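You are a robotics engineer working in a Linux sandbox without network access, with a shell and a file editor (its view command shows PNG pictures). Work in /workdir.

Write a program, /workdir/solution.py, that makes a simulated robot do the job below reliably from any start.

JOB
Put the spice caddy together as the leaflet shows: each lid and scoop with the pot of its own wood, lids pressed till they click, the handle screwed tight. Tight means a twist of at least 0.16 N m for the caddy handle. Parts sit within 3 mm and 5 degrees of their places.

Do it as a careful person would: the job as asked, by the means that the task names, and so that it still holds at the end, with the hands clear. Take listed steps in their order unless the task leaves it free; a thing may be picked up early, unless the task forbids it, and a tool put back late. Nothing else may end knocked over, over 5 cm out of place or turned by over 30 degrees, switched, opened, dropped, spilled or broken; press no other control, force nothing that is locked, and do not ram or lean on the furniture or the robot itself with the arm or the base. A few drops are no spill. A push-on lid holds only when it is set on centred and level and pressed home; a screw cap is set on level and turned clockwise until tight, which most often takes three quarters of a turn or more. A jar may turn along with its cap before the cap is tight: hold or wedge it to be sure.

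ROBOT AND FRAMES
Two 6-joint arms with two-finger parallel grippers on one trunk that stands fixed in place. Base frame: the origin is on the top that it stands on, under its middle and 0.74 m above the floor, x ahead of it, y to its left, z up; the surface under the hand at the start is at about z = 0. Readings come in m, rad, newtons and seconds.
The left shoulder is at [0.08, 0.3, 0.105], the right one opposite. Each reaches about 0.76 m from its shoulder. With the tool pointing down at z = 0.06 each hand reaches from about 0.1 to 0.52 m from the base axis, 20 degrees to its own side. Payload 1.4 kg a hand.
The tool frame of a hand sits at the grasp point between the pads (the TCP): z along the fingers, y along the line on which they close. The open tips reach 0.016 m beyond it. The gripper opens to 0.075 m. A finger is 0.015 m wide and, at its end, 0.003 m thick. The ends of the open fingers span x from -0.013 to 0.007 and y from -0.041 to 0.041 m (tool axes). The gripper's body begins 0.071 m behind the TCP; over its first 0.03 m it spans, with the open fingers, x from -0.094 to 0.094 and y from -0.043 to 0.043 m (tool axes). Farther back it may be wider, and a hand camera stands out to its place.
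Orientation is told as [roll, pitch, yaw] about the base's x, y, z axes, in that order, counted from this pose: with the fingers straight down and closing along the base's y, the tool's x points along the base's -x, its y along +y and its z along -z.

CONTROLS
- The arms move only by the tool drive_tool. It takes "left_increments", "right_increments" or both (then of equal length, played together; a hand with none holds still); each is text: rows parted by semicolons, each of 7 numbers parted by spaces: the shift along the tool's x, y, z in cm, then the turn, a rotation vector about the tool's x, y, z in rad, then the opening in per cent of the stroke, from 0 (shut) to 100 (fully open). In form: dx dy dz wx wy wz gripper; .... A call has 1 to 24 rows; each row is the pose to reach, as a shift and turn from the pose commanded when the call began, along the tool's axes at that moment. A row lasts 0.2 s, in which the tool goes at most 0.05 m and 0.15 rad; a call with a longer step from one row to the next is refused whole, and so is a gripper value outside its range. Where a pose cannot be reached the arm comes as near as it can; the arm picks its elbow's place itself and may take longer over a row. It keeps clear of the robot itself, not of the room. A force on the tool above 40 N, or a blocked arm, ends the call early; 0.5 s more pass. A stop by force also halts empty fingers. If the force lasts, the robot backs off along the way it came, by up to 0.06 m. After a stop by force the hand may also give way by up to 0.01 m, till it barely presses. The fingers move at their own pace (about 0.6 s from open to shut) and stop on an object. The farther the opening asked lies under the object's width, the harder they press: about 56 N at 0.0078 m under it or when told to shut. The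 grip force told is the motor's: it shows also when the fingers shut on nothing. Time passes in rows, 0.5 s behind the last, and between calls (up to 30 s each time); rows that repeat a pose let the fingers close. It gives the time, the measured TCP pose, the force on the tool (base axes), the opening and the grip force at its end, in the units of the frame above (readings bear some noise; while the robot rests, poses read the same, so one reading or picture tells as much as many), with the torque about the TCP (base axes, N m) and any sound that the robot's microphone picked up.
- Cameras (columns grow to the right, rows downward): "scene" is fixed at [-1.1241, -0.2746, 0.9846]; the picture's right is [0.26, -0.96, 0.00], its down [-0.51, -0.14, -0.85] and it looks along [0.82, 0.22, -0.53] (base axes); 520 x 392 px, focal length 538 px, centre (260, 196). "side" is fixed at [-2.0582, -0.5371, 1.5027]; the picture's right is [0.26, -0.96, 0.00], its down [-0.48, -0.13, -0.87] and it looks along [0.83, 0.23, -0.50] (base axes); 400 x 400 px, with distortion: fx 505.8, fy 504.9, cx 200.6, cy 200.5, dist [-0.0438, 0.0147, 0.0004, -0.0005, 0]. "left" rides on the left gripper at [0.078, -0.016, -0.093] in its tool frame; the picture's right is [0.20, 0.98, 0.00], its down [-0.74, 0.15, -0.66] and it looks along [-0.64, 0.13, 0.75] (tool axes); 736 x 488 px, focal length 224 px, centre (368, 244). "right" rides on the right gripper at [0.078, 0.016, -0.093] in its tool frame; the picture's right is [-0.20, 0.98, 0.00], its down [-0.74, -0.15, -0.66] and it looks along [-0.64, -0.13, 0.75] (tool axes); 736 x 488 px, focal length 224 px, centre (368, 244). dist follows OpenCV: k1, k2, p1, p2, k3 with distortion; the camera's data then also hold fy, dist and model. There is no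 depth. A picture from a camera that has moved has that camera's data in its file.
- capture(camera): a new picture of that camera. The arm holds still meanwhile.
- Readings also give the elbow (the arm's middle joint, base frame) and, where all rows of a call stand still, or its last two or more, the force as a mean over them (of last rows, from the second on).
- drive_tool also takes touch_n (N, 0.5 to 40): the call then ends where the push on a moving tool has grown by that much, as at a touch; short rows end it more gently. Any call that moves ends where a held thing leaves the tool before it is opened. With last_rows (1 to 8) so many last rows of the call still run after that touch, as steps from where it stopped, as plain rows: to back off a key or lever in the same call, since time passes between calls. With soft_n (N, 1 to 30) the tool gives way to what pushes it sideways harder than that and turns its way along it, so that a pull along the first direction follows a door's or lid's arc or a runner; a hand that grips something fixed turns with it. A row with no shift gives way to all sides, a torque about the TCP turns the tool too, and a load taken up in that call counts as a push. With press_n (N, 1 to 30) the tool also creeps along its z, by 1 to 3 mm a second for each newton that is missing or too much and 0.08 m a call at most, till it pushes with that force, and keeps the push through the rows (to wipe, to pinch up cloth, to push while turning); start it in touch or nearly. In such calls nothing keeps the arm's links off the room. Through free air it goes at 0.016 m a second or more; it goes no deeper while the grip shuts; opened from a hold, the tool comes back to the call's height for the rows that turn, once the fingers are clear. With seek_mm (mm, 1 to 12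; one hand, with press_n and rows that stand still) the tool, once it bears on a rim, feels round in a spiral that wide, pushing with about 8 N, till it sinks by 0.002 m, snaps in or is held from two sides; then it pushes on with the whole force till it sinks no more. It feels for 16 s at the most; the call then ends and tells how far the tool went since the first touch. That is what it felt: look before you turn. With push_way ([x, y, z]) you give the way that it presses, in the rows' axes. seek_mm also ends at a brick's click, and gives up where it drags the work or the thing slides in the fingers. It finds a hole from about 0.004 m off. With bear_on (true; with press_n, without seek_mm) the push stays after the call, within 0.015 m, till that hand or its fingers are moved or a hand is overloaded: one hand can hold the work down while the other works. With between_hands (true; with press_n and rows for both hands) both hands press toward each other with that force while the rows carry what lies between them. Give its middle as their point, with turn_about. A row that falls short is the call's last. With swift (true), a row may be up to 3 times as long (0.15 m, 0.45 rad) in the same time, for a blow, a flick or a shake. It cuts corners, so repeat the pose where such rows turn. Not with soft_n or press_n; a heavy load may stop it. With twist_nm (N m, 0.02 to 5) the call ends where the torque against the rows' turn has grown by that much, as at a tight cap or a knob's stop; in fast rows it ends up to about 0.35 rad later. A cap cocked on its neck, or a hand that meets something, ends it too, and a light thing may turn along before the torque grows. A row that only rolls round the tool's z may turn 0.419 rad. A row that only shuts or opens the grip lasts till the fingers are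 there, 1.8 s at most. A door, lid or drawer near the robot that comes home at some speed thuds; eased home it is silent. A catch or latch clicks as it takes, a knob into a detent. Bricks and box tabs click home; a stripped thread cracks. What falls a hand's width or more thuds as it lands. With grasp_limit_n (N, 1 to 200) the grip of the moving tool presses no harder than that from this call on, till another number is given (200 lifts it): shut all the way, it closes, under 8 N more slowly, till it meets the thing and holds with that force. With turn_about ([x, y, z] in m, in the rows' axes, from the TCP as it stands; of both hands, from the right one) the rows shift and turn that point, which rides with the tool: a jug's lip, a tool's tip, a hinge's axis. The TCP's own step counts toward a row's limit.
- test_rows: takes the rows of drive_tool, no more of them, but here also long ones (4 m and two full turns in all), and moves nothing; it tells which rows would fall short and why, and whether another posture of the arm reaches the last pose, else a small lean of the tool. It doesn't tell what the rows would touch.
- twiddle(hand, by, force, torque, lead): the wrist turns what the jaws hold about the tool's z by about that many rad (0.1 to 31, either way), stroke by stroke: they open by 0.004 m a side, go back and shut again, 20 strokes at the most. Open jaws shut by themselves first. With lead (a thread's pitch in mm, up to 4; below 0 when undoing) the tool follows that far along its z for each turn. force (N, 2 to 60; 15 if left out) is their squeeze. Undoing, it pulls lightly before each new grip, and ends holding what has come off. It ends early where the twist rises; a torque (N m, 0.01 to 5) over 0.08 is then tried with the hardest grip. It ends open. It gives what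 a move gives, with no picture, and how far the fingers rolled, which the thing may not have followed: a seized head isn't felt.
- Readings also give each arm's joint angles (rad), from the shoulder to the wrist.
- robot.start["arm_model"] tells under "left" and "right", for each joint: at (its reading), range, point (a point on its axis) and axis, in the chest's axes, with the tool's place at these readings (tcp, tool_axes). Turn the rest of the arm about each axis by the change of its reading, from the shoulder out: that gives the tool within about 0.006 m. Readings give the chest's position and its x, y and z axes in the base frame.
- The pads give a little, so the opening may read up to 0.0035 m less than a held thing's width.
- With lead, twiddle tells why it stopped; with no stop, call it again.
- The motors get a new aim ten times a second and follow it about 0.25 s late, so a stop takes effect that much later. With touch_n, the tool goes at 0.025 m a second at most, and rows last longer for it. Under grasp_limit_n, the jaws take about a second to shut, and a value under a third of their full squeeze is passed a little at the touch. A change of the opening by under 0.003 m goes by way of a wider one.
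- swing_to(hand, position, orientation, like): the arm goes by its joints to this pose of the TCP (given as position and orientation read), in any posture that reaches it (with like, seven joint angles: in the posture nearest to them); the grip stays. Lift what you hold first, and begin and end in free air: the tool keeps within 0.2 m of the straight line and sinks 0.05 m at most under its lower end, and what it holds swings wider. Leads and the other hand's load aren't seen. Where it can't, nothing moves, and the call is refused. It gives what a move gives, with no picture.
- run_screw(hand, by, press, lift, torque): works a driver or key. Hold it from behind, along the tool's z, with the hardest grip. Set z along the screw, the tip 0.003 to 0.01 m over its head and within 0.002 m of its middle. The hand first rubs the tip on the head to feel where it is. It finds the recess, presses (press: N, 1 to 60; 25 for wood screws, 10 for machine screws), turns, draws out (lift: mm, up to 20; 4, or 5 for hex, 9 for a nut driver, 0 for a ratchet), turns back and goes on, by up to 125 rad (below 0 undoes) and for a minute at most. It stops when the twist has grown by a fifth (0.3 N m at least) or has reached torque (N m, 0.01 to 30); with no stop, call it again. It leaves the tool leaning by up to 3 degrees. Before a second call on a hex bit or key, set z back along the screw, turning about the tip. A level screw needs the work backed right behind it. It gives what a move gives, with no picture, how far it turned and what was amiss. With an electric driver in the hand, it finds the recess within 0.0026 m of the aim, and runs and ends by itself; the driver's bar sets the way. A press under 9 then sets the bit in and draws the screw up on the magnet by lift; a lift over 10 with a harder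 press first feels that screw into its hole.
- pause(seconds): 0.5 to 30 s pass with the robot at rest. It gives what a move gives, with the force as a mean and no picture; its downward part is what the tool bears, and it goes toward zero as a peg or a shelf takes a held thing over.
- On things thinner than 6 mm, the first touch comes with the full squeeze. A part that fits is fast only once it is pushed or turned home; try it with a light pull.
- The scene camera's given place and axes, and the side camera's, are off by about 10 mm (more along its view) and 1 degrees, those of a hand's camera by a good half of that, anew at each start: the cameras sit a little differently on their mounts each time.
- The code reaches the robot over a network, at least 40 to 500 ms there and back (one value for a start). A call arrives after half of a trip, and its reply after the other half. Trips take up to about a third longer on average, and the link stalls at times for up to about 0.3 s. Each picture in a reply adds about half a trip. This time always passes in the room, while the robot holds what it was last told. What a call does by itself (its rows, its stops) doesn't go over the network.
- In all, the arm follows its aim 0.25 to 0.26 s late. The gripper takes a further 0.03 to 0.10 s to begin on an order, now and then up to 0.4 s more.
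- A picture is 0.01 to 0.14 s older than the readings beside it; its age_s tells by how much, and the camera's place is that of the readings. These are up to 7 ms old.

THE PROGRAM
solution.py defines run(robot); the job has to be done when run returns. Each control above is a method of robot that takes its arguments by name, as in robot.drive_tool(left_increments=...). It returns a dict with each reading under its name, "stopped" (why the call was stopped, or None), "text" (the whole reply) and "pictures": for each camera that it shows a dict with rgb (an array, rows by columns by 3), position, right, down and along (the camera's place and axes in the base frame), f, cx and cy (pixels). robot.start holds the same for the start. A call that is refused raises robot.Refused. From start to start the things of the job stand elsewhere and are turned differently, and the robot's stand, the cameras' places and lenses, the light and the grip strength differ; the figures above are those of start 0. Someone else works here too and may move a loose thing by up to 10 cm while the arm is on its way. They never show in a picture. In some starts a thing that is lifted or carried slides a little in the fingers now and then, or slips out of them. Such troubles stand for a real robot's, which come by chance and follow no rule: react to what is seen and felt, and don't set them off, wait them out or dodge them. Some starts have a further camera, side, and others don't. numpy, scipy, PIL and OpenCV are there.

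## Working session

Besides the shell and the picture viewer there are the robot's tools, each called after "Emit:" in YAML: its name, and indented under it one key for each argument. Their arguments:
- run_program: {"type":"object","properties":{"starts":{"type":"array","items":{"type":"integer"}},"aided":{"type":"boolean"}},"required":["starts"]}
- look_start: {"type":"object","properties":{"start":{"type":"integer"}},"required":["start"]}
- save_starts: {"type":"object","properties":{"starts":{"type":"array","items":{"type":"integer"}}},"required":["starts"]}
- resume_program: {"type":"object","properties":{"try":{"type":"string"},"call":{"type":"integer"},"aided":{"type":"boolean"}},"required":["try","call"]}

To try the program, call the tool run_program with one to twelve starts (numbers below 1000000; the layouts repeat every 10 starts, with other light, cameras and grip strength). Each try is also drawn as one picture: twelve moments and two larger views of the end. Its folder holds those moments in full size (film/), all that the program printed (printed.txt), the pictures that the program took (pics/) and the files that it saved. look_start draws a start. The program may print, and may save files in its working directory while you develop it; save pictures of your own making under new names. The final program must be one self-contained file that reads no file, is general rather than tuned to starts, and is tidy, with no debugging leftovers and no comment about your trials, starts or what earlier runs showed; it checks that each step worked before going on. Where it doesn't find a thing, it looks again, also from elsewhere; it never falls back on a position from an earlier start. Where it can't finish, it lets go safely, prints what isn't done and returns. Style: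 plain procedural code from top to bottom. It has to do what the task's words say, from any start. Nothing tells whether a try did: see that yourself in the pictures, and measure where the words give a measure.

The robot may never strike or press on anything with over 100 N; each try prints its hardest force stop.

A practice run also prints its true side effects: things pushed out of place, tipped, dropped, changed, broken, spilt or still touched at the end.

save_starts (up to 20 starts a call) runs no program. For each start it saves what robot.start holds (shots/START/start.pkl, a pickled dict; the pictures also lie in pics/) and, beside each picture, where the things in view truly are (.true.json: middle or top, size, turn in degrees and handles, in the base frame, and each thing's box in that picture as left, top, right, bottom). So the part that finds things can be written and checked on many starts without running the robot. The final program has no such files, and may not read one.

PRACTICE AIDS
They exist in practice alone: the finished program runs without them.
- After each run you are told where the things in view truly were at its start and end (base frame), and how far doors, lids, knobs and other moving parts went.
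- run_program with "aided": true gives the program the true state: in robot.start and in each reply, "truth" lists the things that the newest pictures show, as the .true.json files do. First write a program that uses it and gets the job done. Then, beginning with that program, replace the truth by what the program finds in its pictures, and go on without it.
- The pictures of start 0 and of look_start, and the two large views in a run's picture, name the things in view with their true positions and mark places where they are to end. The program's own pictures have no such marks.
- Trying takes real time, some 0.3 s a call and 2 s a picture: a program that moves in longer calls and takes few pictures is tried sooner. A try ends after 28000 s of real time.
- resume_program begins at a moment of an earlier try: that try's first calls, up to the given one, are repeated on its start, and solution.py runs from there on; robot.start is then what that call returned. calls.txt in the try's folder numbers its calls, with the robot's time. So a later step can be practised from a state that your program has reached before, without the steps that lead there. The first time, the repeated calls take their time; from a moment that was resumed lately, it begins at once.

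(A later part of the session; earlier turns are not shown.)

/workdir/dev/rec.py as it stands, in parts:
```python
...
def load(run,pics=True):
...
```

```bash
cd /tmp/bash_jobs.1000/29e22615b1da; tail -n +9 stdout; cat stderr; cd /workdir/dev; python -c "
import pickle; R=pickle.load(open('fb1.pkl','rb')); print([round(r[-1]) for r in R])"
```

```text
0 a 24 0 | - | 
0 c 24 0 | 0.75 s0.77 r0.96 i1.00 a0.07 v0.73 o 3 n 63 L0 | 0.83 s0.88 r1.00 i1.00 a0.11 v0.49 o 1 n 32 L183
0 w 24 0 | - | 0.75 s0.85 r1.00 i0.90 a0.05 v0.51 o 3 n 22 L183
1 a 24 0 | 0.62 s0.84 r0.88 i0.90 a0.35 v0.79 o 3 n 95 L0 | 0.61 s0.72 r1.00 i0.89 a0.11 v0.83 o 1 n 55 L183
1 c 24 0 | 0.75 s0.89 r0.92 i1.00 a0.31 v0.87 o 4 n106 L0 | 0.59 s0.72 r1.00 i0.99 a0.33 v0.67 o 5 n 42 L183
1 w 24 0 | - | 0.50 s0.68 r0.81 i0.86 a0.29 v0.78 o 5 n 73 L0
2 a 24 0 | 0.59 s0.83 r1.00 i0.89 a0.39 v0.89 o 2 n 57 L0 | 
2 c 24 0 | 0.35 s0.46 r0.42 i0.95 a0.39 v0.99 o 0 n 50 L0 | 
2 w 24 0 | 0.58 s0.82 r0.94 i0.89 a0.40 v0.35 o-1 n 40 L0 | 0.53 s0.76 r1.00 i0.87 a0.38 v0.41 o-1 n 28 L183
3 a 24 0 | - | 
3 c 24 0 | - | 
3 w 24 0 | 0.48 s0.58 r0.70 i0.88 a0.14 v0.51 o 3 n 25 L0 | 
4 a 24 0 | 0.78 s0.96 r1.00 i0.86 a0.12 v0.86 o 3 n 82 L0 | 0.70 s0.87 r1.00 i0.87 a0.11 v0.67 o 6 n 37 L183
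4 c 24 0 | 0.75 s0.88 r1.00 i0.99 a0.27 v0.81 o 4 n 71 L0 | 0.78 s0.94 r1.00 i1.00 a0.34 v0.49 o 4 n 30 L183
4 w 24 0 | 0.78 s0.83 r0.98 i0.97 a0.07 v0.79 o 4 n 68 L0 | 0.56 s0.70 r1.00 i0.95 a0.06 v0.91 o 7 n 45 L183
5 a 24 0 | 0.58 s0.83 r1.00 i0.78 a0.22 v0.50 o-0 n 28 L0 | 
5 c 24 0 | 0.59 s0.73 r0.95 i1.00 a0.37 v0.81 o 4 n 52 L0 | 0.54 s0.61 r1.00 i0.99 a0.20 v0.63 o 3 n 22 L183
5 w 24 0 | 0.30 s0.45 r0.49 i0.77 a0.24 v0.91 o 3 n 52 L0 | 0.46 s0.59 r1.00 i0.83 a0.13 v0.58 o-0 n 17 L183
6 a 24 0 | - | 
6 c 24 0 | 0.75 s0.88 r1.00 i0.97 a0.25 v0.41 o 1 n 49 L0 | 0.56 s0.77 r1.00 i0.89 a0.36 v0.24 o 3 n 17 L183
6 w 24 0 | 0.52 s0.78 r0.94 i0.74 a0.20 v0.89 o 2 n 66 L0 | 0.49 s0.69 r1.00 i0.76 a0.15 v0.87 o 1 n 39 L183
7 a 24 0 | 0.30 s0.41 r0.56 i0.79 a0.10 v0.32 o 4 n 18 L0 | 
7 c 24 0 | - | 0.49 s0.55 r0.61 i0.95 a0.14 v0.53 o 5 n 27 L0
7 w 24 0 | - | 
8 a 24 0 | - | 0.48 s0.61 r1.00 i0.85 a0.18 v0.44 o 2 n 26 L183
8 c 24 0 | 0.47 s0.70 r0.78 i0.99 a0.46 v0.81 o 7 n 49 L0 | 0.46 s0.59 r1.00 i0.96 a0.38 v0.87 o 5 n 29 L183
8 w 24 0 | 0.41 s0.50 r0.47 i0.90 a0.17 v0.90 o 3 n 59 L0 | 0.71 s0.80 r1.00 i0.93 a0.09 v0.44 o 1 n 31 L183
9 a 24 0 | 0.40 s0.71 r0.62 i0.84 a0.33 v0.85 o 7 n 78 L0 | 0.64 s0.87 r1.00 i0.84 a0.25 v0.50 o 4 n 36 L183
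9 c 24 0 | 0.70 s0.90 r0.95 i0.99 a0.44 v0.84 o 3 n103 L0 | 0.73 s0.93 r1.00 i1.00 a0.43 v0.36 o 0 n 31 L183
9 w 24 0 | 0.44 s0.57 r0.56 i0.79 a0.04 v0.65 o 2 n 54 L0 | 0.58 s0.73 r1.00 i0.82 a0.07 v0.70 o 1 n 51 L183
10 w 26 6 | - | 
11 w 26 6 | 0.36 s0.52 r0.61 i0.87 a0.41 v0.95 o 2 n 57 L0 | 0.55 s0.69 r1.00 i0.97 a0.34 v1.00 o-2 n 59 L183
12 c  7 0 | 0.92 s0.92 r0.95 i1.00 a0.00 v1.01 o-2 n 78 L0 | 0.83 s0.83 r1.00 i1.00 a0.01 v1.00 o 1 n 42 L183
13 c  7 0 | 0.97 s0.98 r0.95 i1.00 a0.00 v0.99 o-1 n122 L0 | 0.93 s0.94 r1.00 i1.00 a0.02 v1.00 o 0 n 77 L183
14 a  7 0 | 0.75 s0.93 r0.98 i1.00 a0.38 v1.00 o 1 n 97 L0 | 0.56 s0.72 r1.00 i1.00 a0.40 v0.80 o 5 n 37 L183
15 a  7 0 | 0.94 s0.96 r0.98 i1.00 a0.05 v0.92 o 1 n 92 L0 | 0.67 s0.69 r1.00 i0.99 a0.02 v0.96 o-0 n 42 L183
28 w 27 0 | 0.79 s0.85 r0.84 i0.98 a0.08 v0.97 o 2 n 69 L0 | 0.49 s0.60 r1.00 i0.94 a0.26 v1.00 o 2 n 33 L183
29 w 27 0 | 0.56 s0.69 r0.76 i0.95 a0.31 v0.73 o 5 n 59 L0 | 
30 c 41 2 | 0.49 s0.63 r0.76 i1.00 a0.46 v0.99 o 1 n 74 L0 | 0.48 s0.63 r1.00 i1.00 a0.48 v1.00 o 1 n 46 L183
31 c 41 2 | - | 0.53 s0.66 r0.60 i1.00 a0.39 v0.89 o 2 n 71 L0
44 w  7 0 | 0.95 s0.95 r0.95 i1.00 a0.00 v0.99 o 1 n 84 L0 | 0.73 s0.74 r1.00 i0.99 a0.00 v0.88 o 1 n 35 L183
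45 w  7 0 | 0.93 s0.94 r0.95 i1.00 a0.02 v1.00 o 0 n120 L0 | 0.73 s0.73 r1.00 i1.00 a0.00 v0.92 o-0 n 52 L183
46 c  7 0 | 0.68 s0.72 r1.00 i1.00 a0.13 v1.00 o-22 n 56 L0 | 0.65 s0.73 r1.00 i1.00 a0.23 v1.00 o-24 n 39 L183
47 c  7 0 | 0.77 s0.85 r1.00 i0.98 a0.15 v1.00 o-22 n 99 L0 | 0.63 s0.74 r1.00 i0.98 a0.25 v0.99 o-23 n 58 L183
48 a  7 0 | 0.91 s0.91 r1.00 i1.00 a0.00 v1.00 o-15 n 76 L0 | 0.64 s0.66 r1.00 i0.98 a0.01 v1.00 o-13 n 34 L183
49 a  7 0 | 0.94 s0.94 r0.98 i1.00 a0.01 v1.00 o-15 n124 L0 | 0.86 s0.89 r1.00 i1.00 a0.06 v1.00 o-12 n 74 L183
64 w  7 0 | 0.93 s0.94 r1.00 i1.00 a0.00 v0.99 o-4 n 80 L0 | 0.71 s0.73 r1.00 i0.98 a0.04 v1.00 o-5 n 41 L183
65 w  7 0 | 0.96 s0.97 r0.98 i0.99 a0.00 v1.00 o-3 n125 L0 | 0.72 s0.75 r1.00 i0.99 a0.05 v1.00 o-4 n 62 L183
66 c 14 133 | 0.82 s0.90 r1.00 i1.00 a0.17 v1.00 o 0 n 56 L183 | 
67 c 14 133 | - | 
68 a  7 0 | 0.39 s0.50 r0.55 i0.99 a0.42 v0.99 o-10 n 48 L0 | 0.47 s0.64 r1.00 i0.98 a0.52 v1.00 o-7 n 40 L183
69 a  7 0 | 0.57 s0.76 r1.00 i1.00 a0.52 v1.00 o-9 n 71 L0 | 
84 w  7 0 | 0.85 s0.88 r0.88 i0.96 a0.00 v1.00 o-27 n 84 L0 | 0.74 s0.78 r1.00 i0.96 a0.05 v1.00 o-27 n 50 L183
85 w  7 0 | 0.94 s0.96 r1.00 i0.98 a0.00 v1.00 o-27 n100 L0 | 0.68 s0.72 r1.00 i0.97 a0.05 v1.00 o-28 n 49 L183
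86 c  7 0 | 0.87 s0.94 r0.95 i1.00 a0.16 v1.00 o-6 n 84 L0 | 0.62 s0.67 r1.00 i1.00 a0.14 v1.00 o-8 n 36 L183
87 c  7 0 | 0.85 s0.94 r0.96 i1.00 a0.18 v1.00 o-6 n118 L0 | 0.63 s0.73 r1.00 i1.00 a0.28 v1.01 o-4 n 60 L183
100 w  7 0 | 0.85 s0.88 r0.94 i0.97 a0.00 v1.00 o-36 n 93 L0 | 0.73 s0.77 r1.00 i0.97 a0.03 v1.00 o-35 n 53 L183
101 w  7 0 | 0.85 s0.87 r0.89 i0.97 a0.00 v1.00 o-36 n102 L0 | 0.72 s0.75 r1.00 i0.97 a0.03 v1.00 o-36 n 57 L183
102 c 26 4 | 0.78 s0.83 r1.00 i1.00 a0.10 v0.79 o 2 n 61 L0 | 0.70 s0.77 r1.00 i1.00 a0.18 v0.57 o 2 n 27 L183
103 c 26 4 | - | 
104 a 27 6 | 0.78 s0.86 r1.00 i0.96 a0.10 v0.98 o 2 n 56 L0 | 0.49 s0.54 r1.00 i0.97 a0.13 v0.87 o 2 n 21 L183
105 a 27 6 | 0.78 s0.96 r1.00 i0.98 a0.33 v0.95 o 2 n108 L0 | 
118 a 24 0 | 0.47 s0.55 r0.60 i0.93 a0.16 v1.02 o-0 n 69 L0 | 
118 c 24 0 | 0.78 s0.92 r0.96 i1.00 a0.30 v0.47 o 4 n 61 L0 | 0.73 s0.86 r1.00 i1.00 a0.29 v0.56 o 1 n 44 L183
118 w 24 0 | - | 
119 a 24 0 | 0.74 s0.85 r0.80 i0.94 a0.13 v0.84 o 3 n 34 L0 | 0.49 s0.57 r1.00 i0.95 a0.16 v0.94 o 2 n 18 L183
119 c 24 0 | 0.63 s0.71 r0.95 i1.00 a0.22 v0.90 o 4 n 41 L0 | 0.47 s0.58 r0.87 i0.92 a0.19 v0.92 o 5 n 26 L0
119 w 24 0 | 0.36 s0.46 r0.44 i0.95 a0.33 v0.92 o 5 n 40 L0 | 0.50 s0.61 r1.00 i0.93 a0.22 v0.90 o 1 n 20 L183
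120 a 24 0 | - | 
120 c 24 0 | - | 
120 w 24 0 | 0.26 s0.38 r0.31 i0.79 a0.28 v0.75 o 3 n 29 L0 | 
121 a 24 0 | - | 
121 c 24 0 | - | 
121 w 24 0 | 0.49 s0.70 r0.92 i0.97 a0.54 v0.68 o 4 n 53 L0 | 
122 a  7 177 | 0.98 s0.98 r1.00 i1.00 a0.00 v1.01 o-55 n 86 L183 | 0.63 s0.65 r0.59 i0.98 a0.02 v1.00 o-55 n 86 L0
123 a  7 177 | 0.92 s0.92 r1.00 i1.00 a0.00 v1.00 o-54 n 60 L183 | 0.60 s0.63 r0.47 i1.00 a0.10 v1.00 o-54 n 65 L0
124 a  7 177 | 0.80 s0.81 r1.00 i0.99 a0.00 v1.00 o-55 n 43 L183 | 0.52 s0.54 r0.56 i0.98 a0.04 v1.00 o-53 n 44 L0
125 a  7 177 | 0.76 s0.76 r1.00 i1.00 a0.00 v1.00 o-54 n 42 L183 | 
126 a  7 177 | 0.90 s0.91 r1.00 i0.99 a0.00 v1.00 o-54 n 50 L183 | 0.46 s0.52 r0.49 i0.93 a0.13 v1.00 o-53 n 45 L0
127 a  7 177 | 0.81 s0.85 r1.00 i0.96 a0.00 v0.84 o-54 n 68 L183 | 0.60 s0.64 r0.60 i0.95 a0.02 v0.86 o-57 n 80 L0
128 a  7 177 | 0.94 s0.94 r1.00 i1.00 a0.00 v0.71 o-54 n 64 L183 | 0.69 s0.72 r0.73 i0.99 a0.06 v0.59 o-55 n 60 L0

real	9m27.595s
user	8m40.905s
sys	0m23.217s
[9, 15, 11, 5, 17, 19, 18, 7, 18, 13, 12, 7, 9, 8, 9, 9, 3, 7, 4, 2, 3, 5, 8, 10, 5, 5, 3, 1, 3, 2, 1, 4, 2, 3, 7, 11, 8, 5, 4, 2, 2, 4, 2, 3, 6, 10, 10, 7, 12, 9, 6, 3, 1, 4, 1, 4, 2, 1, 9, 5, 15, 6, 3, 3, 3, 1, 3, 4, 8, 10, 6, 10, 8, 13, 2, 3, 1, 3, 4, 1, 8, 7, 7, 15, 3, 5, 4, 4, 4, 2, 5]
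```

```bash
cd /workdir; ls; ls src dev; wc -l src/*
```

```text
dev
pics
runs
shots
solution.py
src
start0
dev:
__pycache__
a.txt
acc.py
b.txt
bench.py
board0.pkl
build.py
bundle.py
cal0.py
cal1.pkl
cal1.py
cal2.py
cal3.py
check.py
col0.py
core.py
data.py
devrun.py
drops.py
e.py
ed.py
ep.py
fb.pkl.gz
fb.py
fb1.pkl
fb1.py
fb2.py
fing0.py
fing1.py
fit0.py
fr0.py
fr1.py
fr2.py
grips.py
job20.pkl
job21.pkl
job22.pkl
job23.pkl
job24.pkl
job25.pkl
job26.pkl
job27.pkl
job28.pkl
job29.pkl
kin0.py
lay2.py
layouts.py
lib.py
map.py
mb.py
meas0.py
mkbench.py
mkfb.py
mkjobs.py
mont.py
moved.py
n.sh
obs20.pkl
obs21.pkl
obs22.pkl
obs23.pkl
obs24.pkl
obs25.pkl
obs26.pkl
obs27.pkl
obs28.pkl
obs29.pkl
ov.py
p.out
pics.py
plan0.py
prof.py
rec.py
rel.py
replay.py
safe1.py
safe2.py
sb.py
shape2.py
shape3.py
shape4.py
shapefit.py
show.py
src_bak1
src_bak2
src_bak3
surv.py
surv2.py
sv.py
t1.py
t2.py
t3.py
t4.py
t5.py
t6.py
t7.py
view.py
wrap.sh

src:
00_head.txt
10_frames.py
20_shapes.py
25_things.py
30_arm.py
40_fit.py
50_belief.py
60_find.py
70_move.py
75_look.py
80_grasp.py
90_job.py
95_run.py
    7 src/00_head.txt
   86 src/10_frames.py
   81 src/20_shapes.py
  108 src/25_things.py
   77 src/30_arm.py
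  139 src/40_fit.py
  192 src/50_belief.py
  307 src/60_find.py
  246 src/70_move.py
  157 src/75_look.py
  118 src/80_grasp.py
  199 src/90_job.py
  229 src/95_run.py
 1946 total
```

```bash
cd /workdir; cat src/00_head.txt src/10_frames* src/20_shapes* src/25_things*
```

```text
"""Puts the spice caddy together: the handle screwed on, then the pots, their lids and the scoops.

The hand cameras survey the table, and the known shapes of the things are fitted to the edges in
the pictures. The same fits tell how far the arms' readings are off. Each part is looked at again
before it is taken, in the fingers, over its place and after it is let go; a step that does not
work out is tried anew.
"""
from contextlib import suppress
from itertools import product
from types import SimpleNamespace

import cv2
import numpy as np
from scipy.spatial import ConvexHull
from scipy.spatial.distance import cdist
from scipy.spatial.transform import Rotation

MM = 0.001
DEG = np.pi / 180
UP = np.array([0.0, 0.0, 1.0])
inv = np.linalg.inv
norm = np.linalg.norm


# ---------------------------------------------------------------- poses as 4 x 4 matrices

def shift(x=0.0, y=0.0, z=0.0):
    pose = np.tile(np.eye(4), np.broadcast(x, y, z).shape + (1, 1))
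    pose[..., 0, 3], pose[..., 1, 3], pose[..., 2, 3] = x, y, z
    return pose


def raised(pose, rise):
    return shift(z=rise) @ pose


def turn(axis, angle):
    """The turn about "x", "y" or "z"; an array of angles gives an array of poses."""
    i, j = {"x": (1, 2), "y": (2, 0), "z": (0, 1)}[axis]
    pose = np.tile(np.eye(4), np.shape(angle) + (1, 1))
    pose[..., i, i] = pose[..., j, j] = np.cos(angle)
    pose[..., j, i], pose[..., i, j] = np.sin(angle), -np.sin(angle)
    return pose


def to_pose(vector):
    """The pose of a shift and a rotation vector."""
    pose = shift(*vector[:3])
    pose[:3, :3] = cv2.Rodrigues(np.array(vector[3:], float))[0]
    return pose


def to_vector(pose):
    return np.r_[pose[:3, 3], Rotation.from_matrix(pose[:3, :3]).as_rotvec()]


def adjoint(pose):
    """Takes a small shift and turn from the pose's own axes into those it is given in."""
    axes = pose[:3, :3]
    return np.block([[axes, np.cross(pose[:3, 3], axes.T).T], [np.zeros((3, 3)), axes]])


def doubt(across, up, tilt, spin):
    """The covariance of a pose."""
    return np.diag(np.square([across, across, up, tilt, tilt, spin]))


def apply(pose, points):
    return np.asarray(points) @ pose[:3, :3].T + pose[:3, 3]


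def unit(vectors):
    return vectors / np.maximum(norm(vectors, axis=-1, keepdims=True), 1e-12)


def dot(a, b):
    return np.sum(a * b, axis=-1)


def yaw_of(pose):
    return np.arctan2(pose[1, 0], pose[0, 0])


def tilt_of(pose):
    return np.arccos(np.clip(pose[2, 2], -1, 1))


def subdivide(line, step):
    """The corners of a line with points put in between, at most step apart."""
    line = np.array(line, float)
    pieces = [np.linspace(a, b, max(1, int(np.ceil(norm(b - a) / step))), endpoint=False)
              for a, b in zip(line, line[1:])]
    return np.vstack(pieces + [line[-1:]])


# ---------------------------------------------------------------- the shapes of things
# A shape has edges to fit to pictures, convex pieces that hide what lies behind them, and
# blocks (x, y, z, half length, half width, rounding, half height) to keep clear of.

OUTER, INNER = 1, -1


def edge_set(start, end, face, other, rim=0):
    """Edges between two faces. A rim shows as a step from a lit face to a shaded one."""
    count = len(start)
    return {"at": (start + end) / 2, "along": end - start, "face": np.broadcast_to(face, (count, 3)),
            "other": np.broadcast_to(other, (count, 3)), "rim": np.full(count, rim)}


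def skin_edges(rings):
    """The convex edges of a skin laid over a stack of closed rings."""
    ahead = np.roll(rings, -1, axis=1)
    normal = unit(np.cross(ahead[1:] - rings[:-1], rings[1:] - ahead[:-1]))
    middle = (rings[1:] + rings[:-1] + ahead[1:] + ahead[:-1]) / 4
    sets = []
    for group in ((rings[1:-1], ahead[1:-1], normal[:-1], normal[1:], middle[1:]),
                  (rings[:-1], rings[1:], np.roll(normal, 1, axis=1), normal, middle)):
        start, end, face, other, beyond = (part.reshape(-1, 3) for part in group)
        keep = (dot(face, unit(beyond - start)) < -1e-3) & (norm(end - start, axis=1) > 1e-5)
        sets.append(edge_set(start[keep], end[keep], face[keep], other[keep]))
    return sets


def rim_edges(ring, side):
    """The rim of a level face, counter-clockwise: round the face (OUTER) or a hollow in it (INNER)."""
    ahead = np.roll(ring, -1, axis=0)
    return edge_set(ring, ahead, UP, unit(np.cross(ahead - ring, UP)) * side, side)


def convex(points):
    hull = ConvexHull(np.reshape(points, (-1, 3)))
    points = hull.points[hull.vertices]
    middle = (points.min(axis=0) + points.max(axis=0)) / 2
    return {"points": points, "planes": np.unique(hull.equations.round(6), axis=0),
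            "middle": middle, "radius": norm(points - middle, axis=1).max()}


def shape(edge_sets, pieces, blocks, **more):
    edges = {key: np.concatenate([edges[key] for edges in edge_sets]) for key in edge_sets[0]}
    return dict(more, edges=edges, pieces=[convex(piece) for piece in pieces], blocks=np.array(blocks, float) * MM)


def circle(radius, z, x=0.0, y=0.0, count=60):
    angle = np.arange(count) * 2 * np.pi / count
    return np.c_[x + radius * np.cos(angle), y + radius * np.sin(angle), np.full(count, z)] * MM


def oblong(half_x, half_y, z, x=0.0, y=0.0, rounding=0.0, step=5.0):
    arc = np.linspace(0, np.pi / 2, 5 if rounding else 1)
    corners = [(x + sx * (half_x - rounding) + rounding * np.cos(a + k * np.pi / 2),
                y + sy * (half_y - rounding) + rounding * np.sin(a + k * np.pi / 2), z)
               for k, (sx, sy) in enumerate([(1, 1), (-1, 1), (-1, -1), (1, -1)]) for a in arc]
    return subdivide(corners + corners[:1], step)[:-1] * MM


def capped(rings):
    """A stack of rings with both its ends closed."""
    rings = np.array(rings)
    ends = rings.mean(axis=1, keepdims=True).repeat(rings.shape[1], axis=1)
    return np.concatenate([ends[:1], rings, ends[-1:]])


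def lathe(outline, x=0.0, y=0.0, count=60):
    """The rings of a (radius, height) outline."""
    return np.array([circle(r, z, x, y, count) for r, z in subdivide(outline, 3.0)])


def turned_shape(sections, rims=(), **more):
    """A part made on a lathe, from the outlines of its convex sections."""
    outline = list(dict.fromkeys(point for section in sections for point in section))
    pieces = [[circle(r, z, count=24) for r, z in section] for section in sections]
    blocks = [(0, 0, (s[0][1] + s[-1][1]) / 2, 0, 0, max(r for r, z in s), (s[-1][1] - s[0][1]) / 2)
              for s in sections]
    return shape(skin_edges(capped(lathe(outline))) + list(rims), pieces, blocks, round=True, **more)


def pot_shape(r):
    return turned_shape([[(r - 1.5, 0), (r, 1.5), (r, 49.7), (r - 0.3, 50)]],
                        [rim_edges(circle(r - 5.1, 50), INNER)], kind="pot")


def lid_shape(r):
    return turned_shape([[(r - 5.2, 0), (r - 5, 4.5)], [(r - 0.5, 4.5), (r, 5), (r, 10.7), (r - 2, 12.7)],
                         [(6.8, 12.7), (6.8, 19.3)], [(6.8, 19.3), (9.2, 22.1), (9.2, 30), (6.7, 32)]], kind="lid")


def handle_shape():
    return turned_shape([[(12.4, 0), (13, 0.6), (13, 17.3), (7.9, 29.6)], [(7.9, 29.6), (7.4, 74.9)],
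                         [(7.4, 74.9), (9.9, 83.3)], [(9.9, 83.3), (16, 90.2), (16, 104.3), (14.5, 106.9), (5.8, 112)]],
                        kind="handle")


def scoop_shape():
    cuts = subdivide([(-34.5, 2.6, 2.2, 8.1), (-33.7, 5, 1.1, 9.2), (-31, 8.4, 0.6, 9.7), (-26, 9, 0.6, 10.3),
                      (-20, 8.1, 0.6, 11), (-12, 6.3, 0.7, 12), (-4, 5.2, 0.5, 13), (1, 5.6, 0.4, 13.7),
                      (5, 8, 0.3, 14.2), (10, 12.1, 2.9, 14), (15, 14.2, 7.2, 14)], 2.5)
    stem = np.array([oblong(half, (top - foot) / 2, x, y=(top + foot) / 2, rounding=1.2, step=99)[:, [2, 0, 1]]
                     for x, half, foot, top in cuts])
    bowl = lathe([(4.6, 0), (8.5, 2), (11.2, 5), (14.2, 10), (15, 12), (15, 13.5), (13.7, 14)], 19.5, count=48)
    bowl_edges = [{key: value[edges["at"][:, 0] > 8 * MM] for key, value in edges.items()}
                  for edges in skin_edges(capped(bowl))]
    rims = [rim_edges(circle(12, 14, 19.5, count=36), INNER), rim_edges(circle(4.5, 10.2, PEG_X, count=16), INNER)]
    pieces = [stem[cuts[:, 0] <= -4], stem[(cuts[:, 0] >= -4) & (cuts[:, 0] <= 2)], stem[cuts[:, 0] >= 1], bowl[:, ::2]]
    blocks = [(-24.5, 0, 5.5, 1, 0, 9, 5.5), (-7, 0, 6.5, 10, 0, 6, 6.5), (19.5, 0, 7, 0, 0, 15, 7)]
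    return shape(skin_edges(capped(stem)[:-1]) + bowl_edges + rims, pieces, blocks, round=False, kind="scoop")


def board_shape():
    slab = capped([oblong(125, 84.6, z, rounding=11.8) for z in (1.1, BOARD_TOP)])
    edges, pieces = skin_edges(slab) + [rim_edges(slab[2], OUTER)], [slab]
    blocks = [(0, 0, SLOT_FLOOR / 2, 113, 72.6, 12, SLOT_FLOOR / 2), (0, 22.1, 10, 125, 62.5, 0, 10), (0, -79.7, 10, 120, 4.9, 0, 10),
              *[(x, SLOT_Y, 10, 3.7, 17.3, 0, 10) for x in (-120, -40, 40, 120)], (0, STUD_Y, 27, 0, 0, 4, 7)]
    for radius, x in WOODS.values():
        peg = capped(lathe([(2.4, BOARD_TOP), (2.4, 28.6), (1.4, 30)], x + PEG_X, SLOT_Y, 12))
        edges += skin_edges(peg) + [rim_edges(circle(radius + 0.6, BOARD_TOP, x, SOCKET_Y), INNER),
                                    rim_edges(oblong(36.3, 17.3, BOARD_TOP, x, SLOT_Y), INNER)]
        pieces.append(peg)
        blocks.append((x + PEG_X, SLOT_Y, 25, 0, 0, 2.4, 5))
    pieces.append(lathe([(4, BOARD_TOP), (4, 34)], 0, STUD_Y, 12))
    return shape(edges, pieces, blocks, round=False, kind="board")


def rest_shape():
    rails = [capped([oblong(105, 6.5, z, y=y) for z in (0.5, 14)]) for y in (-19, 19)]
    bars = [[oblong(6, 13, z, x) for z in (0, 7)] for x in (-95, 95)]
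    blocks = [(0, y, 7, 105, 6.5, 0, 7) for y in (-19, 19)] + [(x, 0, 3.5, 6, 13, 0, 3.5) for x in (-95, 95)]
    return shape(skin_edges(rails[0]) + skin_edges(rails[1]), rails + bars, blocks, round=False, kind="rest")


def leaflet_shape():
    """A card that leans back from its front edge, with a foot behind it."""
    slope = np.linspace((-95, 0), (59.5, 260.3), 27)
    card = np.array([oblong(212, 1, z, y=y, step=15) for y, z in slope])
    blocks = [(0, (y + 90) / 2, z + 10, 212, (96 - y) / 2, 0, 10) for y, z in slope[::2]]
    return shape(skin_edges(capped(card)), [card], blocks, round=False, kind="leaflet")


def fingers_shape(opening):
    """The fingers in the tool's frame, and the gripper's body as far as it hides things."""
    cuts = subdivide([(-40, 5.9, -55.8, 2.7, 19.3), (-11.7, 5.9, -29.9, 0.9, 7.5), (3.7, 5.8, -16, 0, 4.9),
                      (15.5, 5.7, -5, 0, 2.8)], 3.0)
    edges, pieces = [], [[oblong(53, 64, z, -41) for z in (-55, -75)], [oblong(55, 45, z, -41) for z in (-75, -150)]]
    for side in (1, -1):
        rings = np.array([[(front, inner, z), (front, outer, z), (rear, min(outer, inner + 3), z), (rear, inner, z)]
                          for z, front, rear, inner, outer in np.vstack([[-62, 5.9, -76, 4, 28.5], cuts])])
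        rings = (rings[:, ::side] * MM + [0, opening / 2, 0]) * [1, side, 1]
        edges += skin_edges(capped(rings[1:])[1:])
        pieces += [rings[rings[:, 0, 2] < -11 * MM], rings[rings[:, 0, 2] > -12 * MM]]
    return shape(edges, pieces, [], round=False, kind="fingers")


BOARD_TOP, SLOT_FLOOR, SOCKET_Y, STUD_Y, SLOT_Y, PEG_X = 20.0, 17.3, 46.3, -7.5, -57.6, -24.5
WOODS = {"ash": (28.0, -80.0), "cherry": (25.5, 0.0), "walnut": (23.0, 80.0)}

# The parts in the leaflet's order, with their places in the board's frame.
SHAPES = {"handle": handle_shape()}
PLACES = {"handle": shift(0, STUD_Y * MM, BOARD_TOP * MM)}
for kind, make, y, z in (("pot", pot_shape, SOCKET_Y, 12), ("lid", lid_shape, SOCKET_Y, 55.5),
                         ("scoop", lambda radius: scoop_shape(), SLOT_Y, SLOT_FLOOR)):
    for wood, (radius, x) in WOODS.items():
        SHAPES[f"{wood} {kind}"], PLACES[f"{wood} {kind}"] = make(radius), shift(x * MM, y * MM, z * MM)
SHAPES.update(board=board_shape(), rest=rest_shape(), leaflet=leaflet_shape())

# The angles about its own y at which a fallen part may lie; for each, those at which it is let go so that it drops upright, or nearer to that.
RIGHTING = {"handle": {88: (0,)}, "pot": {90: (0, 20), 180: (110,)}, "lid": {127: (20, 50), 180: (115,)}, "scoop": {183: (70, 85)}}


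def corners_of(form):
    return np.concatenate([piece["points"] for piece in form["pieces"]])


def resting_poses(name, angle=0):
    """The poses of a part on a level face, turned about its own y by so many degrees, at all headings."""
    pose = turn("y", angle * DEG)
    points = apply(pose, corners_of(SHAPES[name]))
    headings = np.arange(1 if SHAPES[name]["round"] and angle % 180 == 0 else 24) * 15 * DEG
    return turn("z", headings) @ shift(-(points[:, 0].min() + points[:, 0].max()) / 2, 0, -points[:, 2].min()) @ pose


def lie_of(name, pose):
    """The angle at which a part lies: zero if it is upright, though it may lean."""
    return min([0, *RIGHTING[SHAPES[name]["kind"]]], key=lambda angle: abs(angle * DEG - tilt_of(pose)))
```

```bash
cd /workdir; cat src/60_find*
```

```text
# ---------------------------------------------------------------- finding things anew

CELL = 5 * MM
CELLS = np.stack(np.meshgrid(np.arange(-0.3, 1.0, CELL), np.arange(-0.6, 0.95, CELL), indexing="ij"), axis=-1)


def ground_pixels(job, view, height):
    """The pixels at which the table's cells show, raised to a height, and how well each is seen."""
    points = apply(inv(camera_of(job, view)), np.dstack([CELLS, np.full(CELLS.shape[:2], height)]))
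    pixels = project(view, points)
    blind = sum(silhouette(view, form, pose) for form, pose, _ in in_hand(job, view)).astype(np.float32)
    seen = inside_picture(view, pixels) & (sample(cv2.dilate(blind, np.ones((7, 7))), pixels) < 0.5)
    return pixels, seen / dot(points, points) ** 2


def from_above(job, views, paint, height=0.0):
    """A map of the table, painted with a measure taken of each picture; zero where nothing is seen."""
    total, weights = 0.0, 1e-9
    for view in views:
        pixels, weight = ground_pixels(job, view, height)
        total, weights = total + weight * sample(paint(job, view), pixels), weights + weight
    return (total / weights).astype(np.float32)


def measure_table_colour(job, hand, views):
    middle = (np.abs(CELLS - [0.3, 0]) < [0.2, 0.3]).all(axis=-1)
    colours = []
    for view in views:
        pixels, weight = ground_pixels(job, view, 0.0)
        colours.append(sample(view["rgb"], pixels)[middle & (weight > 0)])
    colours = np.concatenate(colours) + 4
    warmth = colours[:, 0] / colours[:, 2]
    job.table_colour[hand] = np.median(colours[warmth <= np.median(warmth)], axis=0)


def tints(job, view):
    """How much lighter, warmer and redder than the table each pixel is."""
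    if "tints" not in view:
        colours = np.log((cv2.GaussianBlur(view["rgb"], (0, 0), 0.7) + 4) / job.table_colour[view["hand"]])
        red, green, blue = np.moveaxis(colours.astype(np.float32), -1, 0)
        view["tints"] = green, red - blue, red - green
    return view["tints"]


def ramp(values, low, high):
    return np.clip((values - low) / (high - low), 0, 1)


def woodenness(job, view):
    return 2 * ramp(tints(job, view)[1], 0.3, 0.5) - 1


def oakness(job, view):
    light, warm, _ = tints(job, view)
    return 2 * ramp(warm, 0.55, 0.8) * ramp(light, -0.7, -0.4) - 1


def tableness(job, view):
    light, warm, red = tints(job, view)
    return 2 * ramp(np.abs(warm), 0.25, 0.15) * ramp(np.abs(red), 0.16, 0.1) * ramp(np.abs(light + 0.2), 0.75, 0.6) - 1


def paperness(job, view):
    light, warm, _ = tints(job, view)
    return ramp(light, 0.15, 0.4) * ramp(warm, 0.65, 0.5) * ramp(warm, 0.1, 0.2) - np.maximum(tableness(job, view), 0)


def match_flat(chart, patches, yaws, count):
    """The poses at which a pattern of oblongs (x, y, half length, half width, worth) suits a map best."""
    x, y = np.meshgrid(*[np.arange(-55, 56) * CELL] * 2, indexing="ij")
    scores = []
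    for yaw in yaws:
        u, v = x * np.cos(yaw) + y * np.sin(yaw), y * np.cos(yaw) - x * np.sin(yaw)
        pattern = sum(worth * ramp(np.abs(u - px), a + CELL / 2, a - CELL / 2) * ramp(np.abs(v - py), b + CELL / 2, b - CELL / 2)
                      for px, py, a, b, worth in np.array(patches) * [MM, MM, MM, MM, 1])
        scores.append(cv2.filter2D(chart, -1, pattern.astype(np.float32), borderType=cv2.BORDER_CONSTANT))
    scores, which, poses = np.max(scores, axis=0), np.argmax(scores, axis=0), []
    for _ in range(count):
        cell = np.unravel_index(np.argmax(scores), scores.shape)
        poses.append(shift(*CELLS[cell]) @ turn("z", yaws[which[cell]]))
        scores[norm(CELLS - CELLS[cell], axis=-1) < 0.05] = -np.inf
    return poses


def adopt(job, views, name, poses, spread, least=0.7):
    """Tries a thing at several poses, and keeps the one that the pictures bear out best."""
    trials = []
    for pose in poses:
        believe(job, name, pose, spread)
        for view in views:
            guess, slopes = expect(job, view, name)
            seen = fit(view, SHAPES[name], guess, slopes @ job.doubt @ slopes.T + SHAPE_DOUBT,
                       in_the_way(job, view, name), (16, 12, 8, 5, 3, 2, 2))
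            if seen["support"] >= least:
                trials.append((seen["count"] * seen["support"] ** 4, pose, view, seen))
    for tried in [name] + (job.fitted if name == "board" else []):
        del job.poses[tried]
    if trials:
        _, pose, view, seen = max(trials, key=lambda trial: trial[0])
        believe(job, name, pose, spread)
        attend(job, view)
        learn(job, view, name, seen)
    return bool(trials)


def on_table(across, spin):
    return doubt(across, 0.3 * MM, 0.2 * DEG, spin)


def find_board(job, views):
    chart = from_above(job, views, oakness, BOARD_TOP * MM)
    poses = match_flat(chart, [(0, 0, 125, 85, 2), (0, 0, 150, 110, -1)], np.arange(0, 180, 4) * DEG, 2)
    return adopt(job, views, "board", [pose @ turn("z", half) for pose in poses for half in (0, np.pi)],
                 on_table(0.02, 6 * DEG))


def find_table(job, views):
    """Maps the bare table, and the extent of its top."""
    job.bare = from_above(job, views, tableness) > 0.5
    _, labels, stats, _ = cv2.connectedComponentsWithStats(cv2.erode(job.bare.astype(np.uint8), np.ones((3, 3))))
    outline = cv2.convexHull(cv2.findNonZero((labels == 1 + np.argmax(stats[1:, cv2.CC_STAT_AREA])).astype(np.uint8)))
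    job.table = cv2.fillConvexPoly(np.zeros(labels.shape, np.uint8), outline, 1) > 0


def cell_of(points):
    index = np.rint((np.asarray(points)[..., :2] - CELLS[0, 0]) / CELL).astype(int)
    return tuple(np.moveaxis(np.clip(index, 0, np.array(CELLS.shape[:2]) - 1), -1, 0))


def find_leaflet(job, views):
    patches = [(0, -86, 210, 10, 1), (0, -106, 210, 10, -1), (-230, -86, 20, 10, -1), (230, -86, 20, 10, -1)]
    poses = match_flat(from_above(job, views, paperness), patches, np.arange(-180, 0, 2) * DEG, 3)
    return adopt(job, views, "leaflet", poses, doubt(0.01, 1 * MM, 0.5 * DEG, 2 * DEG), 0.6)


def find_rest(job, views):
    inland = cv2.erode(job.table.astype(np.uint8), np.ones((9, 9))) > 0
    chart = np.where(inland, from_above(job, views, unexplained, 10 * MM), -1).astype(np.float32)
    patches = [(0, y, 105, 7, 2) for y in (-19, 19)] + [(0, 0, 115, 38, -0.7)]
    return adopt(job, views, "rest", match_flat(chart, patches, np.arange(0, 180, 3) * DEG, 3), on_table(5 * MM, 2 * DEG), 0.6)


def wood_of(kind, tint):
    """The wood that has this tint in a part of this kind; a pot shows mostly its shaded side."""
    tones = {"ash": (0.45, 0.64, 0.26), "cherry": (-0.1, 1.13, 0.59), "walnut": (-0.45, 0.73, 0.39)}
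    tint = np.add(tint, [0.6 if kind == "pot" else 0, 0, 0])
    return min(tones, key=lambda wood: norm((tint - tones[wood]) / [0.3, 0.12, 0.06]))


def unlike_oak(job, view, board):
    """How unlike the board's each pixel's tint is, shading and grain aside."""
    light, warm, red = (tint - np.median(tint[board]) for tint in tints(job, view))
    return 2 * ramp(norm([light / 0.25, (warm + 0.15 * light) / 0.07, (red - 0.41 * warm + 0.05 * light) / 0.02], axis=0), 2, 3.2) - 1


def unexplained(job, view, fallen=False, rails=False):
    """How wooden each pixel is; zero where a known thing or the hand shows.

    With fallen, other woods count on the board too. Light woods count on the scoop rest unless its rails are left out.
    """
    wood, square = woodenness(job, view), np.ones((5, 5))
    known, board = np.zeros((2,) + wood.shape, bool)
    for form, pose, _ in in_the_way(job, view):
        mask = silhouette(view, form, pose).astype(np.uint8)
        covered = cv2.dilate(mask, square) > 0
        if form["kind"] == "board":
            wood[covered], board = 0, cv2.erode(mask, square) > 0
        else:
            known |= covered & (tints(job, view)[0] < -0.25 if form["kind"] == "rest" and not rails else True)
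    if fallen and np.sum(board & ~known) > 500:
        wood[board] = unlike_oak(job, view, board & ~known)[board]
    wood[known] = 0
    return wood


def ground_under(job, view, pixels, height):
    """The points at a height that show at these pixels."""
    camera = camera_of(job, view)
    rays = np.c_[(pixels - view["centre"]) / view["f"], np.ones(len(pixels))] @ camera[:3, :3].T
    return camera[:3, 3] + rays * (height - camera[2, 3]) / np.minimum(rays[:, 2:], -1e-3)


def blobs(job, view, wood):
    """Patches of wood on the table that may be parts: their distance, their place and their pixels."""
    mask = cv2.morphologyEx((wood > 0.3).astype(np.uint8), cv2.MORPH_OPEN, np.ones((3, 3)))
    _, labels, stats, _ = cv2.connectedComponentsWithStats(mask)
    found, camera = [], camera_of(job, view)[:3, 3]
    for label in np.nonzero(stats[1:, cv2.CC_STAT_AREA] >= 40)[0] + 1:
        pixels = np.argwhere(labels == label)[:, ::-1]
        points = ground_under(job, view, pixels, 10 * MM)
        distances = norm(points - camera, axis=1)
        foot = points[distances <= np.percentile(distances, 30)].mean(axis=0)
        area = len(pixels) * (norm(foot - camera) / view["f"]) ** 2
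        if job.table[cell_of(foot)] and 1e-4 < area < 0.03:
            found.append({"distance": norm(foot - camera), "foot": foot, "pixels": pixels, "view": view})
    return found


def lay_over(job, blob, wood, form, poses):
    """Slides a shape at each of these poses over a blob; gives the poses that suit it best."""
    view, pixels = blob["view"], blob["pixels"]
    back, gap = inv(camera_of(job, view)), max(1.5, 3 * MM * view["f"] / blob["distance"])
    spots = np.stack(np.meshgrid(*[np.arange(low - 2 * gap, high + 2 * gap, max(gap, (high - low) / 25))
                                   for low, high in zip(pixels.min(axis=0), pixels.max(axis=0))]), axis=-1).reshape(-1, 2)
    middle, results = (corners_of(form).min(axis=0) + corners_of(form).max(axis=0)) / 2, []
    for pose in poses:
        centre = apply(pose, middle)
        moves = ground_under(job, view, np.vstack([pixels.mean(axis=0), spots]), centre[2]) - centre
        edges = visible_edges(view, form, back @ shift(*moves[0]) @ pose, ())
        use = np.nonzero(~edges["lit"])[0]
        use = use[::1 + len(use) // 70]
        if len(use) > 10:
            outline = project(view, apply(back, apply(pose, edges["at"][use]) + moves[:, None]))
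            across = gap * edges["outward"][use]
            scores = (sample(wood, outline - across) - sample(wood, outline + across)) @ edges["weight"][use]
            results.append((scores.max() / edges["weight"][use].sum() / 2, shift(*moves[np.argmax(scores)]) @ pose))
    return [pose for score, pose in sorted(results, key=lambda result: -result[0])[:3] if score > 0.3]


def is_near(job, support, point, margin):
    """Whether a point is over the board or the scoop rest, or within a margin of it."""
    extent = np.abs(corners_of(SHAPES[support])[:, :2]).max(axis=0)
    return support in job.poses and (np.abs(apply(inv(job.poses[support]), point)[:2]) < extent + margin).all()


def resting_doubt(job, pose, across, spin):
    """The doubt of a resting part's pose; one that touches the board or the scoop rest may lean."""
    if is_near(job, "rest", pose[:3, 3], 0.03) or is_near(job, "board", pose[:3, 3], 0.02):
        return doubt(across, 4 * MM, 12 * DEG, spin)
    return doubt(across, 0.3 * MM, (3 if tilt_of(pose) > 1 else 0.2) * DEG, spin)


def likely_poses(job, blob, wood, name, fallen):
    """The poses in which a part may make a blob: upright on the table or the rest; if fallen, any way up and on the board too."""
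    form, poses = SHAPES[name], []
    for angle in [0] + list(RIGHTING[form["kind"]]) * fallen:
        flat = resting_poses(name, angle)
        poses += [pose for pose in lay_over(job, blob, wood, form, flat) if not is_near(job, "board", pose[:3, 3], -0.01)]
        for support, height in [("rest", 14)] * (fallen or form["kind"] == "scoop") + [("board", 19)] * fallen:
            if is_near(job, support, blob["foot"], 0.05):
                poses += [pose for pose in lay_over(job, blob, wood, form, raised(flat, height * MM))
                          if is_near(job, support, pose[:3, 3], 0.01)]
        if form["kind"] == "scoop" and is_near(job, "rest", blob["foot"], 0.05):
            for roll in (-25, 25):
                poses += lay_over(job, blob, wood, form, raised(flat @ turn("x", roll * DEG), 2 * MM))
    return poses


def rate(job, view, wood, name, seen):
    """How well a fit of a part explains a picture: by its edges, by its wood and by being where a part can be."""
    form, pose = SHAPES[name], camera_of(job, view) @ seen["pose"]
    covered = silhouette(view, form, seen["pose"]).astype(np.uint8)
    inner = (cv2.erode(covered, np.ones((3, 3))) > 0) & (wood != 0)
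    if seen["count"] < 15 or inner.sum() < 20 or seen["strain"] > 5:
        return 0.0
    around = cv2.dilate(covered, np.ones((9, 9))) > cv2.dilate(covered, np.ones((3, 3)))
    whole = visible_edges(dict(view, centre=view["centre"] - project(view, seen["pose"][:3, 3]) + view["centre"]), form, seen["pose"], ())
    overlap = -room(job, carried(pose, part_balls(name)), [other for other in THINGS if other not in job.poses]).min()
    tint = [np.median(tint[inner]) for tint in tints(job, view)]
    seen["parts"] = dict(s=seen["support"], r=seen["rim support"], i=np.mean(wood[inner] > 0), a=np.mean(wood[around] > 0), v=seen["count"] / seen["support"] / max(1, whole["weight"].sum()), o=overlap / MM, n=seen["count"], t=np.round(tint, 2), lie=lie_of(name, pose), z=pose[2, 3] / MM)
    if name != "handle" and not name.startswith(wood_of(form["kind"], tint)):
        return 0.0
    return (seen["support"] * np.mean(wood[inner] > 0) * (1 - np.mean(wood[around] > 0) / 2)
            - 0.2 * ramp(overlap, 5 * MM, 10 * MM))


def try_part(job, blob, woods, name, fallen):
    """How well a part explains a blob, at the pose that does so best."""
    view, best = blob["view"], {"score": 0.0}
    others = in_the_way(job, view)
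    for pose in likely_poses(job, blob, woods[0], name, fallen):
        believe(job, name, pose, resting_doubt(job, pose, 0.01, 12 * DEG))
        guess, slopes = expect(job, view, name)
        seen = fit(view, SHAPES[name], guess, slopes @ job.doubt @ slopes.T + SHAPE_DOUBT, others, (6, 4, 3, 3, 2, 2))
        del job.poses[name]
        score = rate(job, view, woods[1], name, seen)
        TRIALS.append((name, score, camera_of(job, view) @ seen["pose"], seen.get("parts"), blob["distance"]))
        if score > best["score"]:
            best = {"score": score, "name": name, "pose": pose, "seen": seen}
    return best


TRIALS = []


def find_parts(job, views, names, least, fallen=False):
    """Looks for these parts wherever the pictures show wood that nothing known explains; gives what stays unexplained."""
    left_over = []
    found = [blob for view in views for blob in blobs(job, view, unexplained(job, view, fallen))]
    for blob in sorted(found, key=lambda blob: blob["distance"]):
        missing, view = [name for name in names if name not in job.poses], blob["view"]
        woods = [unexplained(job, view, fallen, rails) for rails in (False, True)]
        if not missing or np.mean(woods[0][tuple(blob["pixels"][:, ::-1].T)] > 0) < 0.4:
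            continue
        attend(job, view)
        best = max((try_part(job, blob, woods, name, fallen) for name in missing), key=lambda trial: trial["score"])
        if best["score"] >= least:
            name, pose = best["name"], best["pose"]
            believe(job, name, pose, resting_doubt(job, pose, 0.01, 12 * DEG))
            learn(job, view, name, best["seen"])
            note("found", name, round(best["score"], 2), round(blob["distance"], 2), lie_of(name, pose))
        else:
            left_over.append(blob["foot"])
            note("blob", blob["foot"][:2] * 100, round(blob["distance"], 2), best.get("name"), round(best["score"], 2))
    return left_over
```

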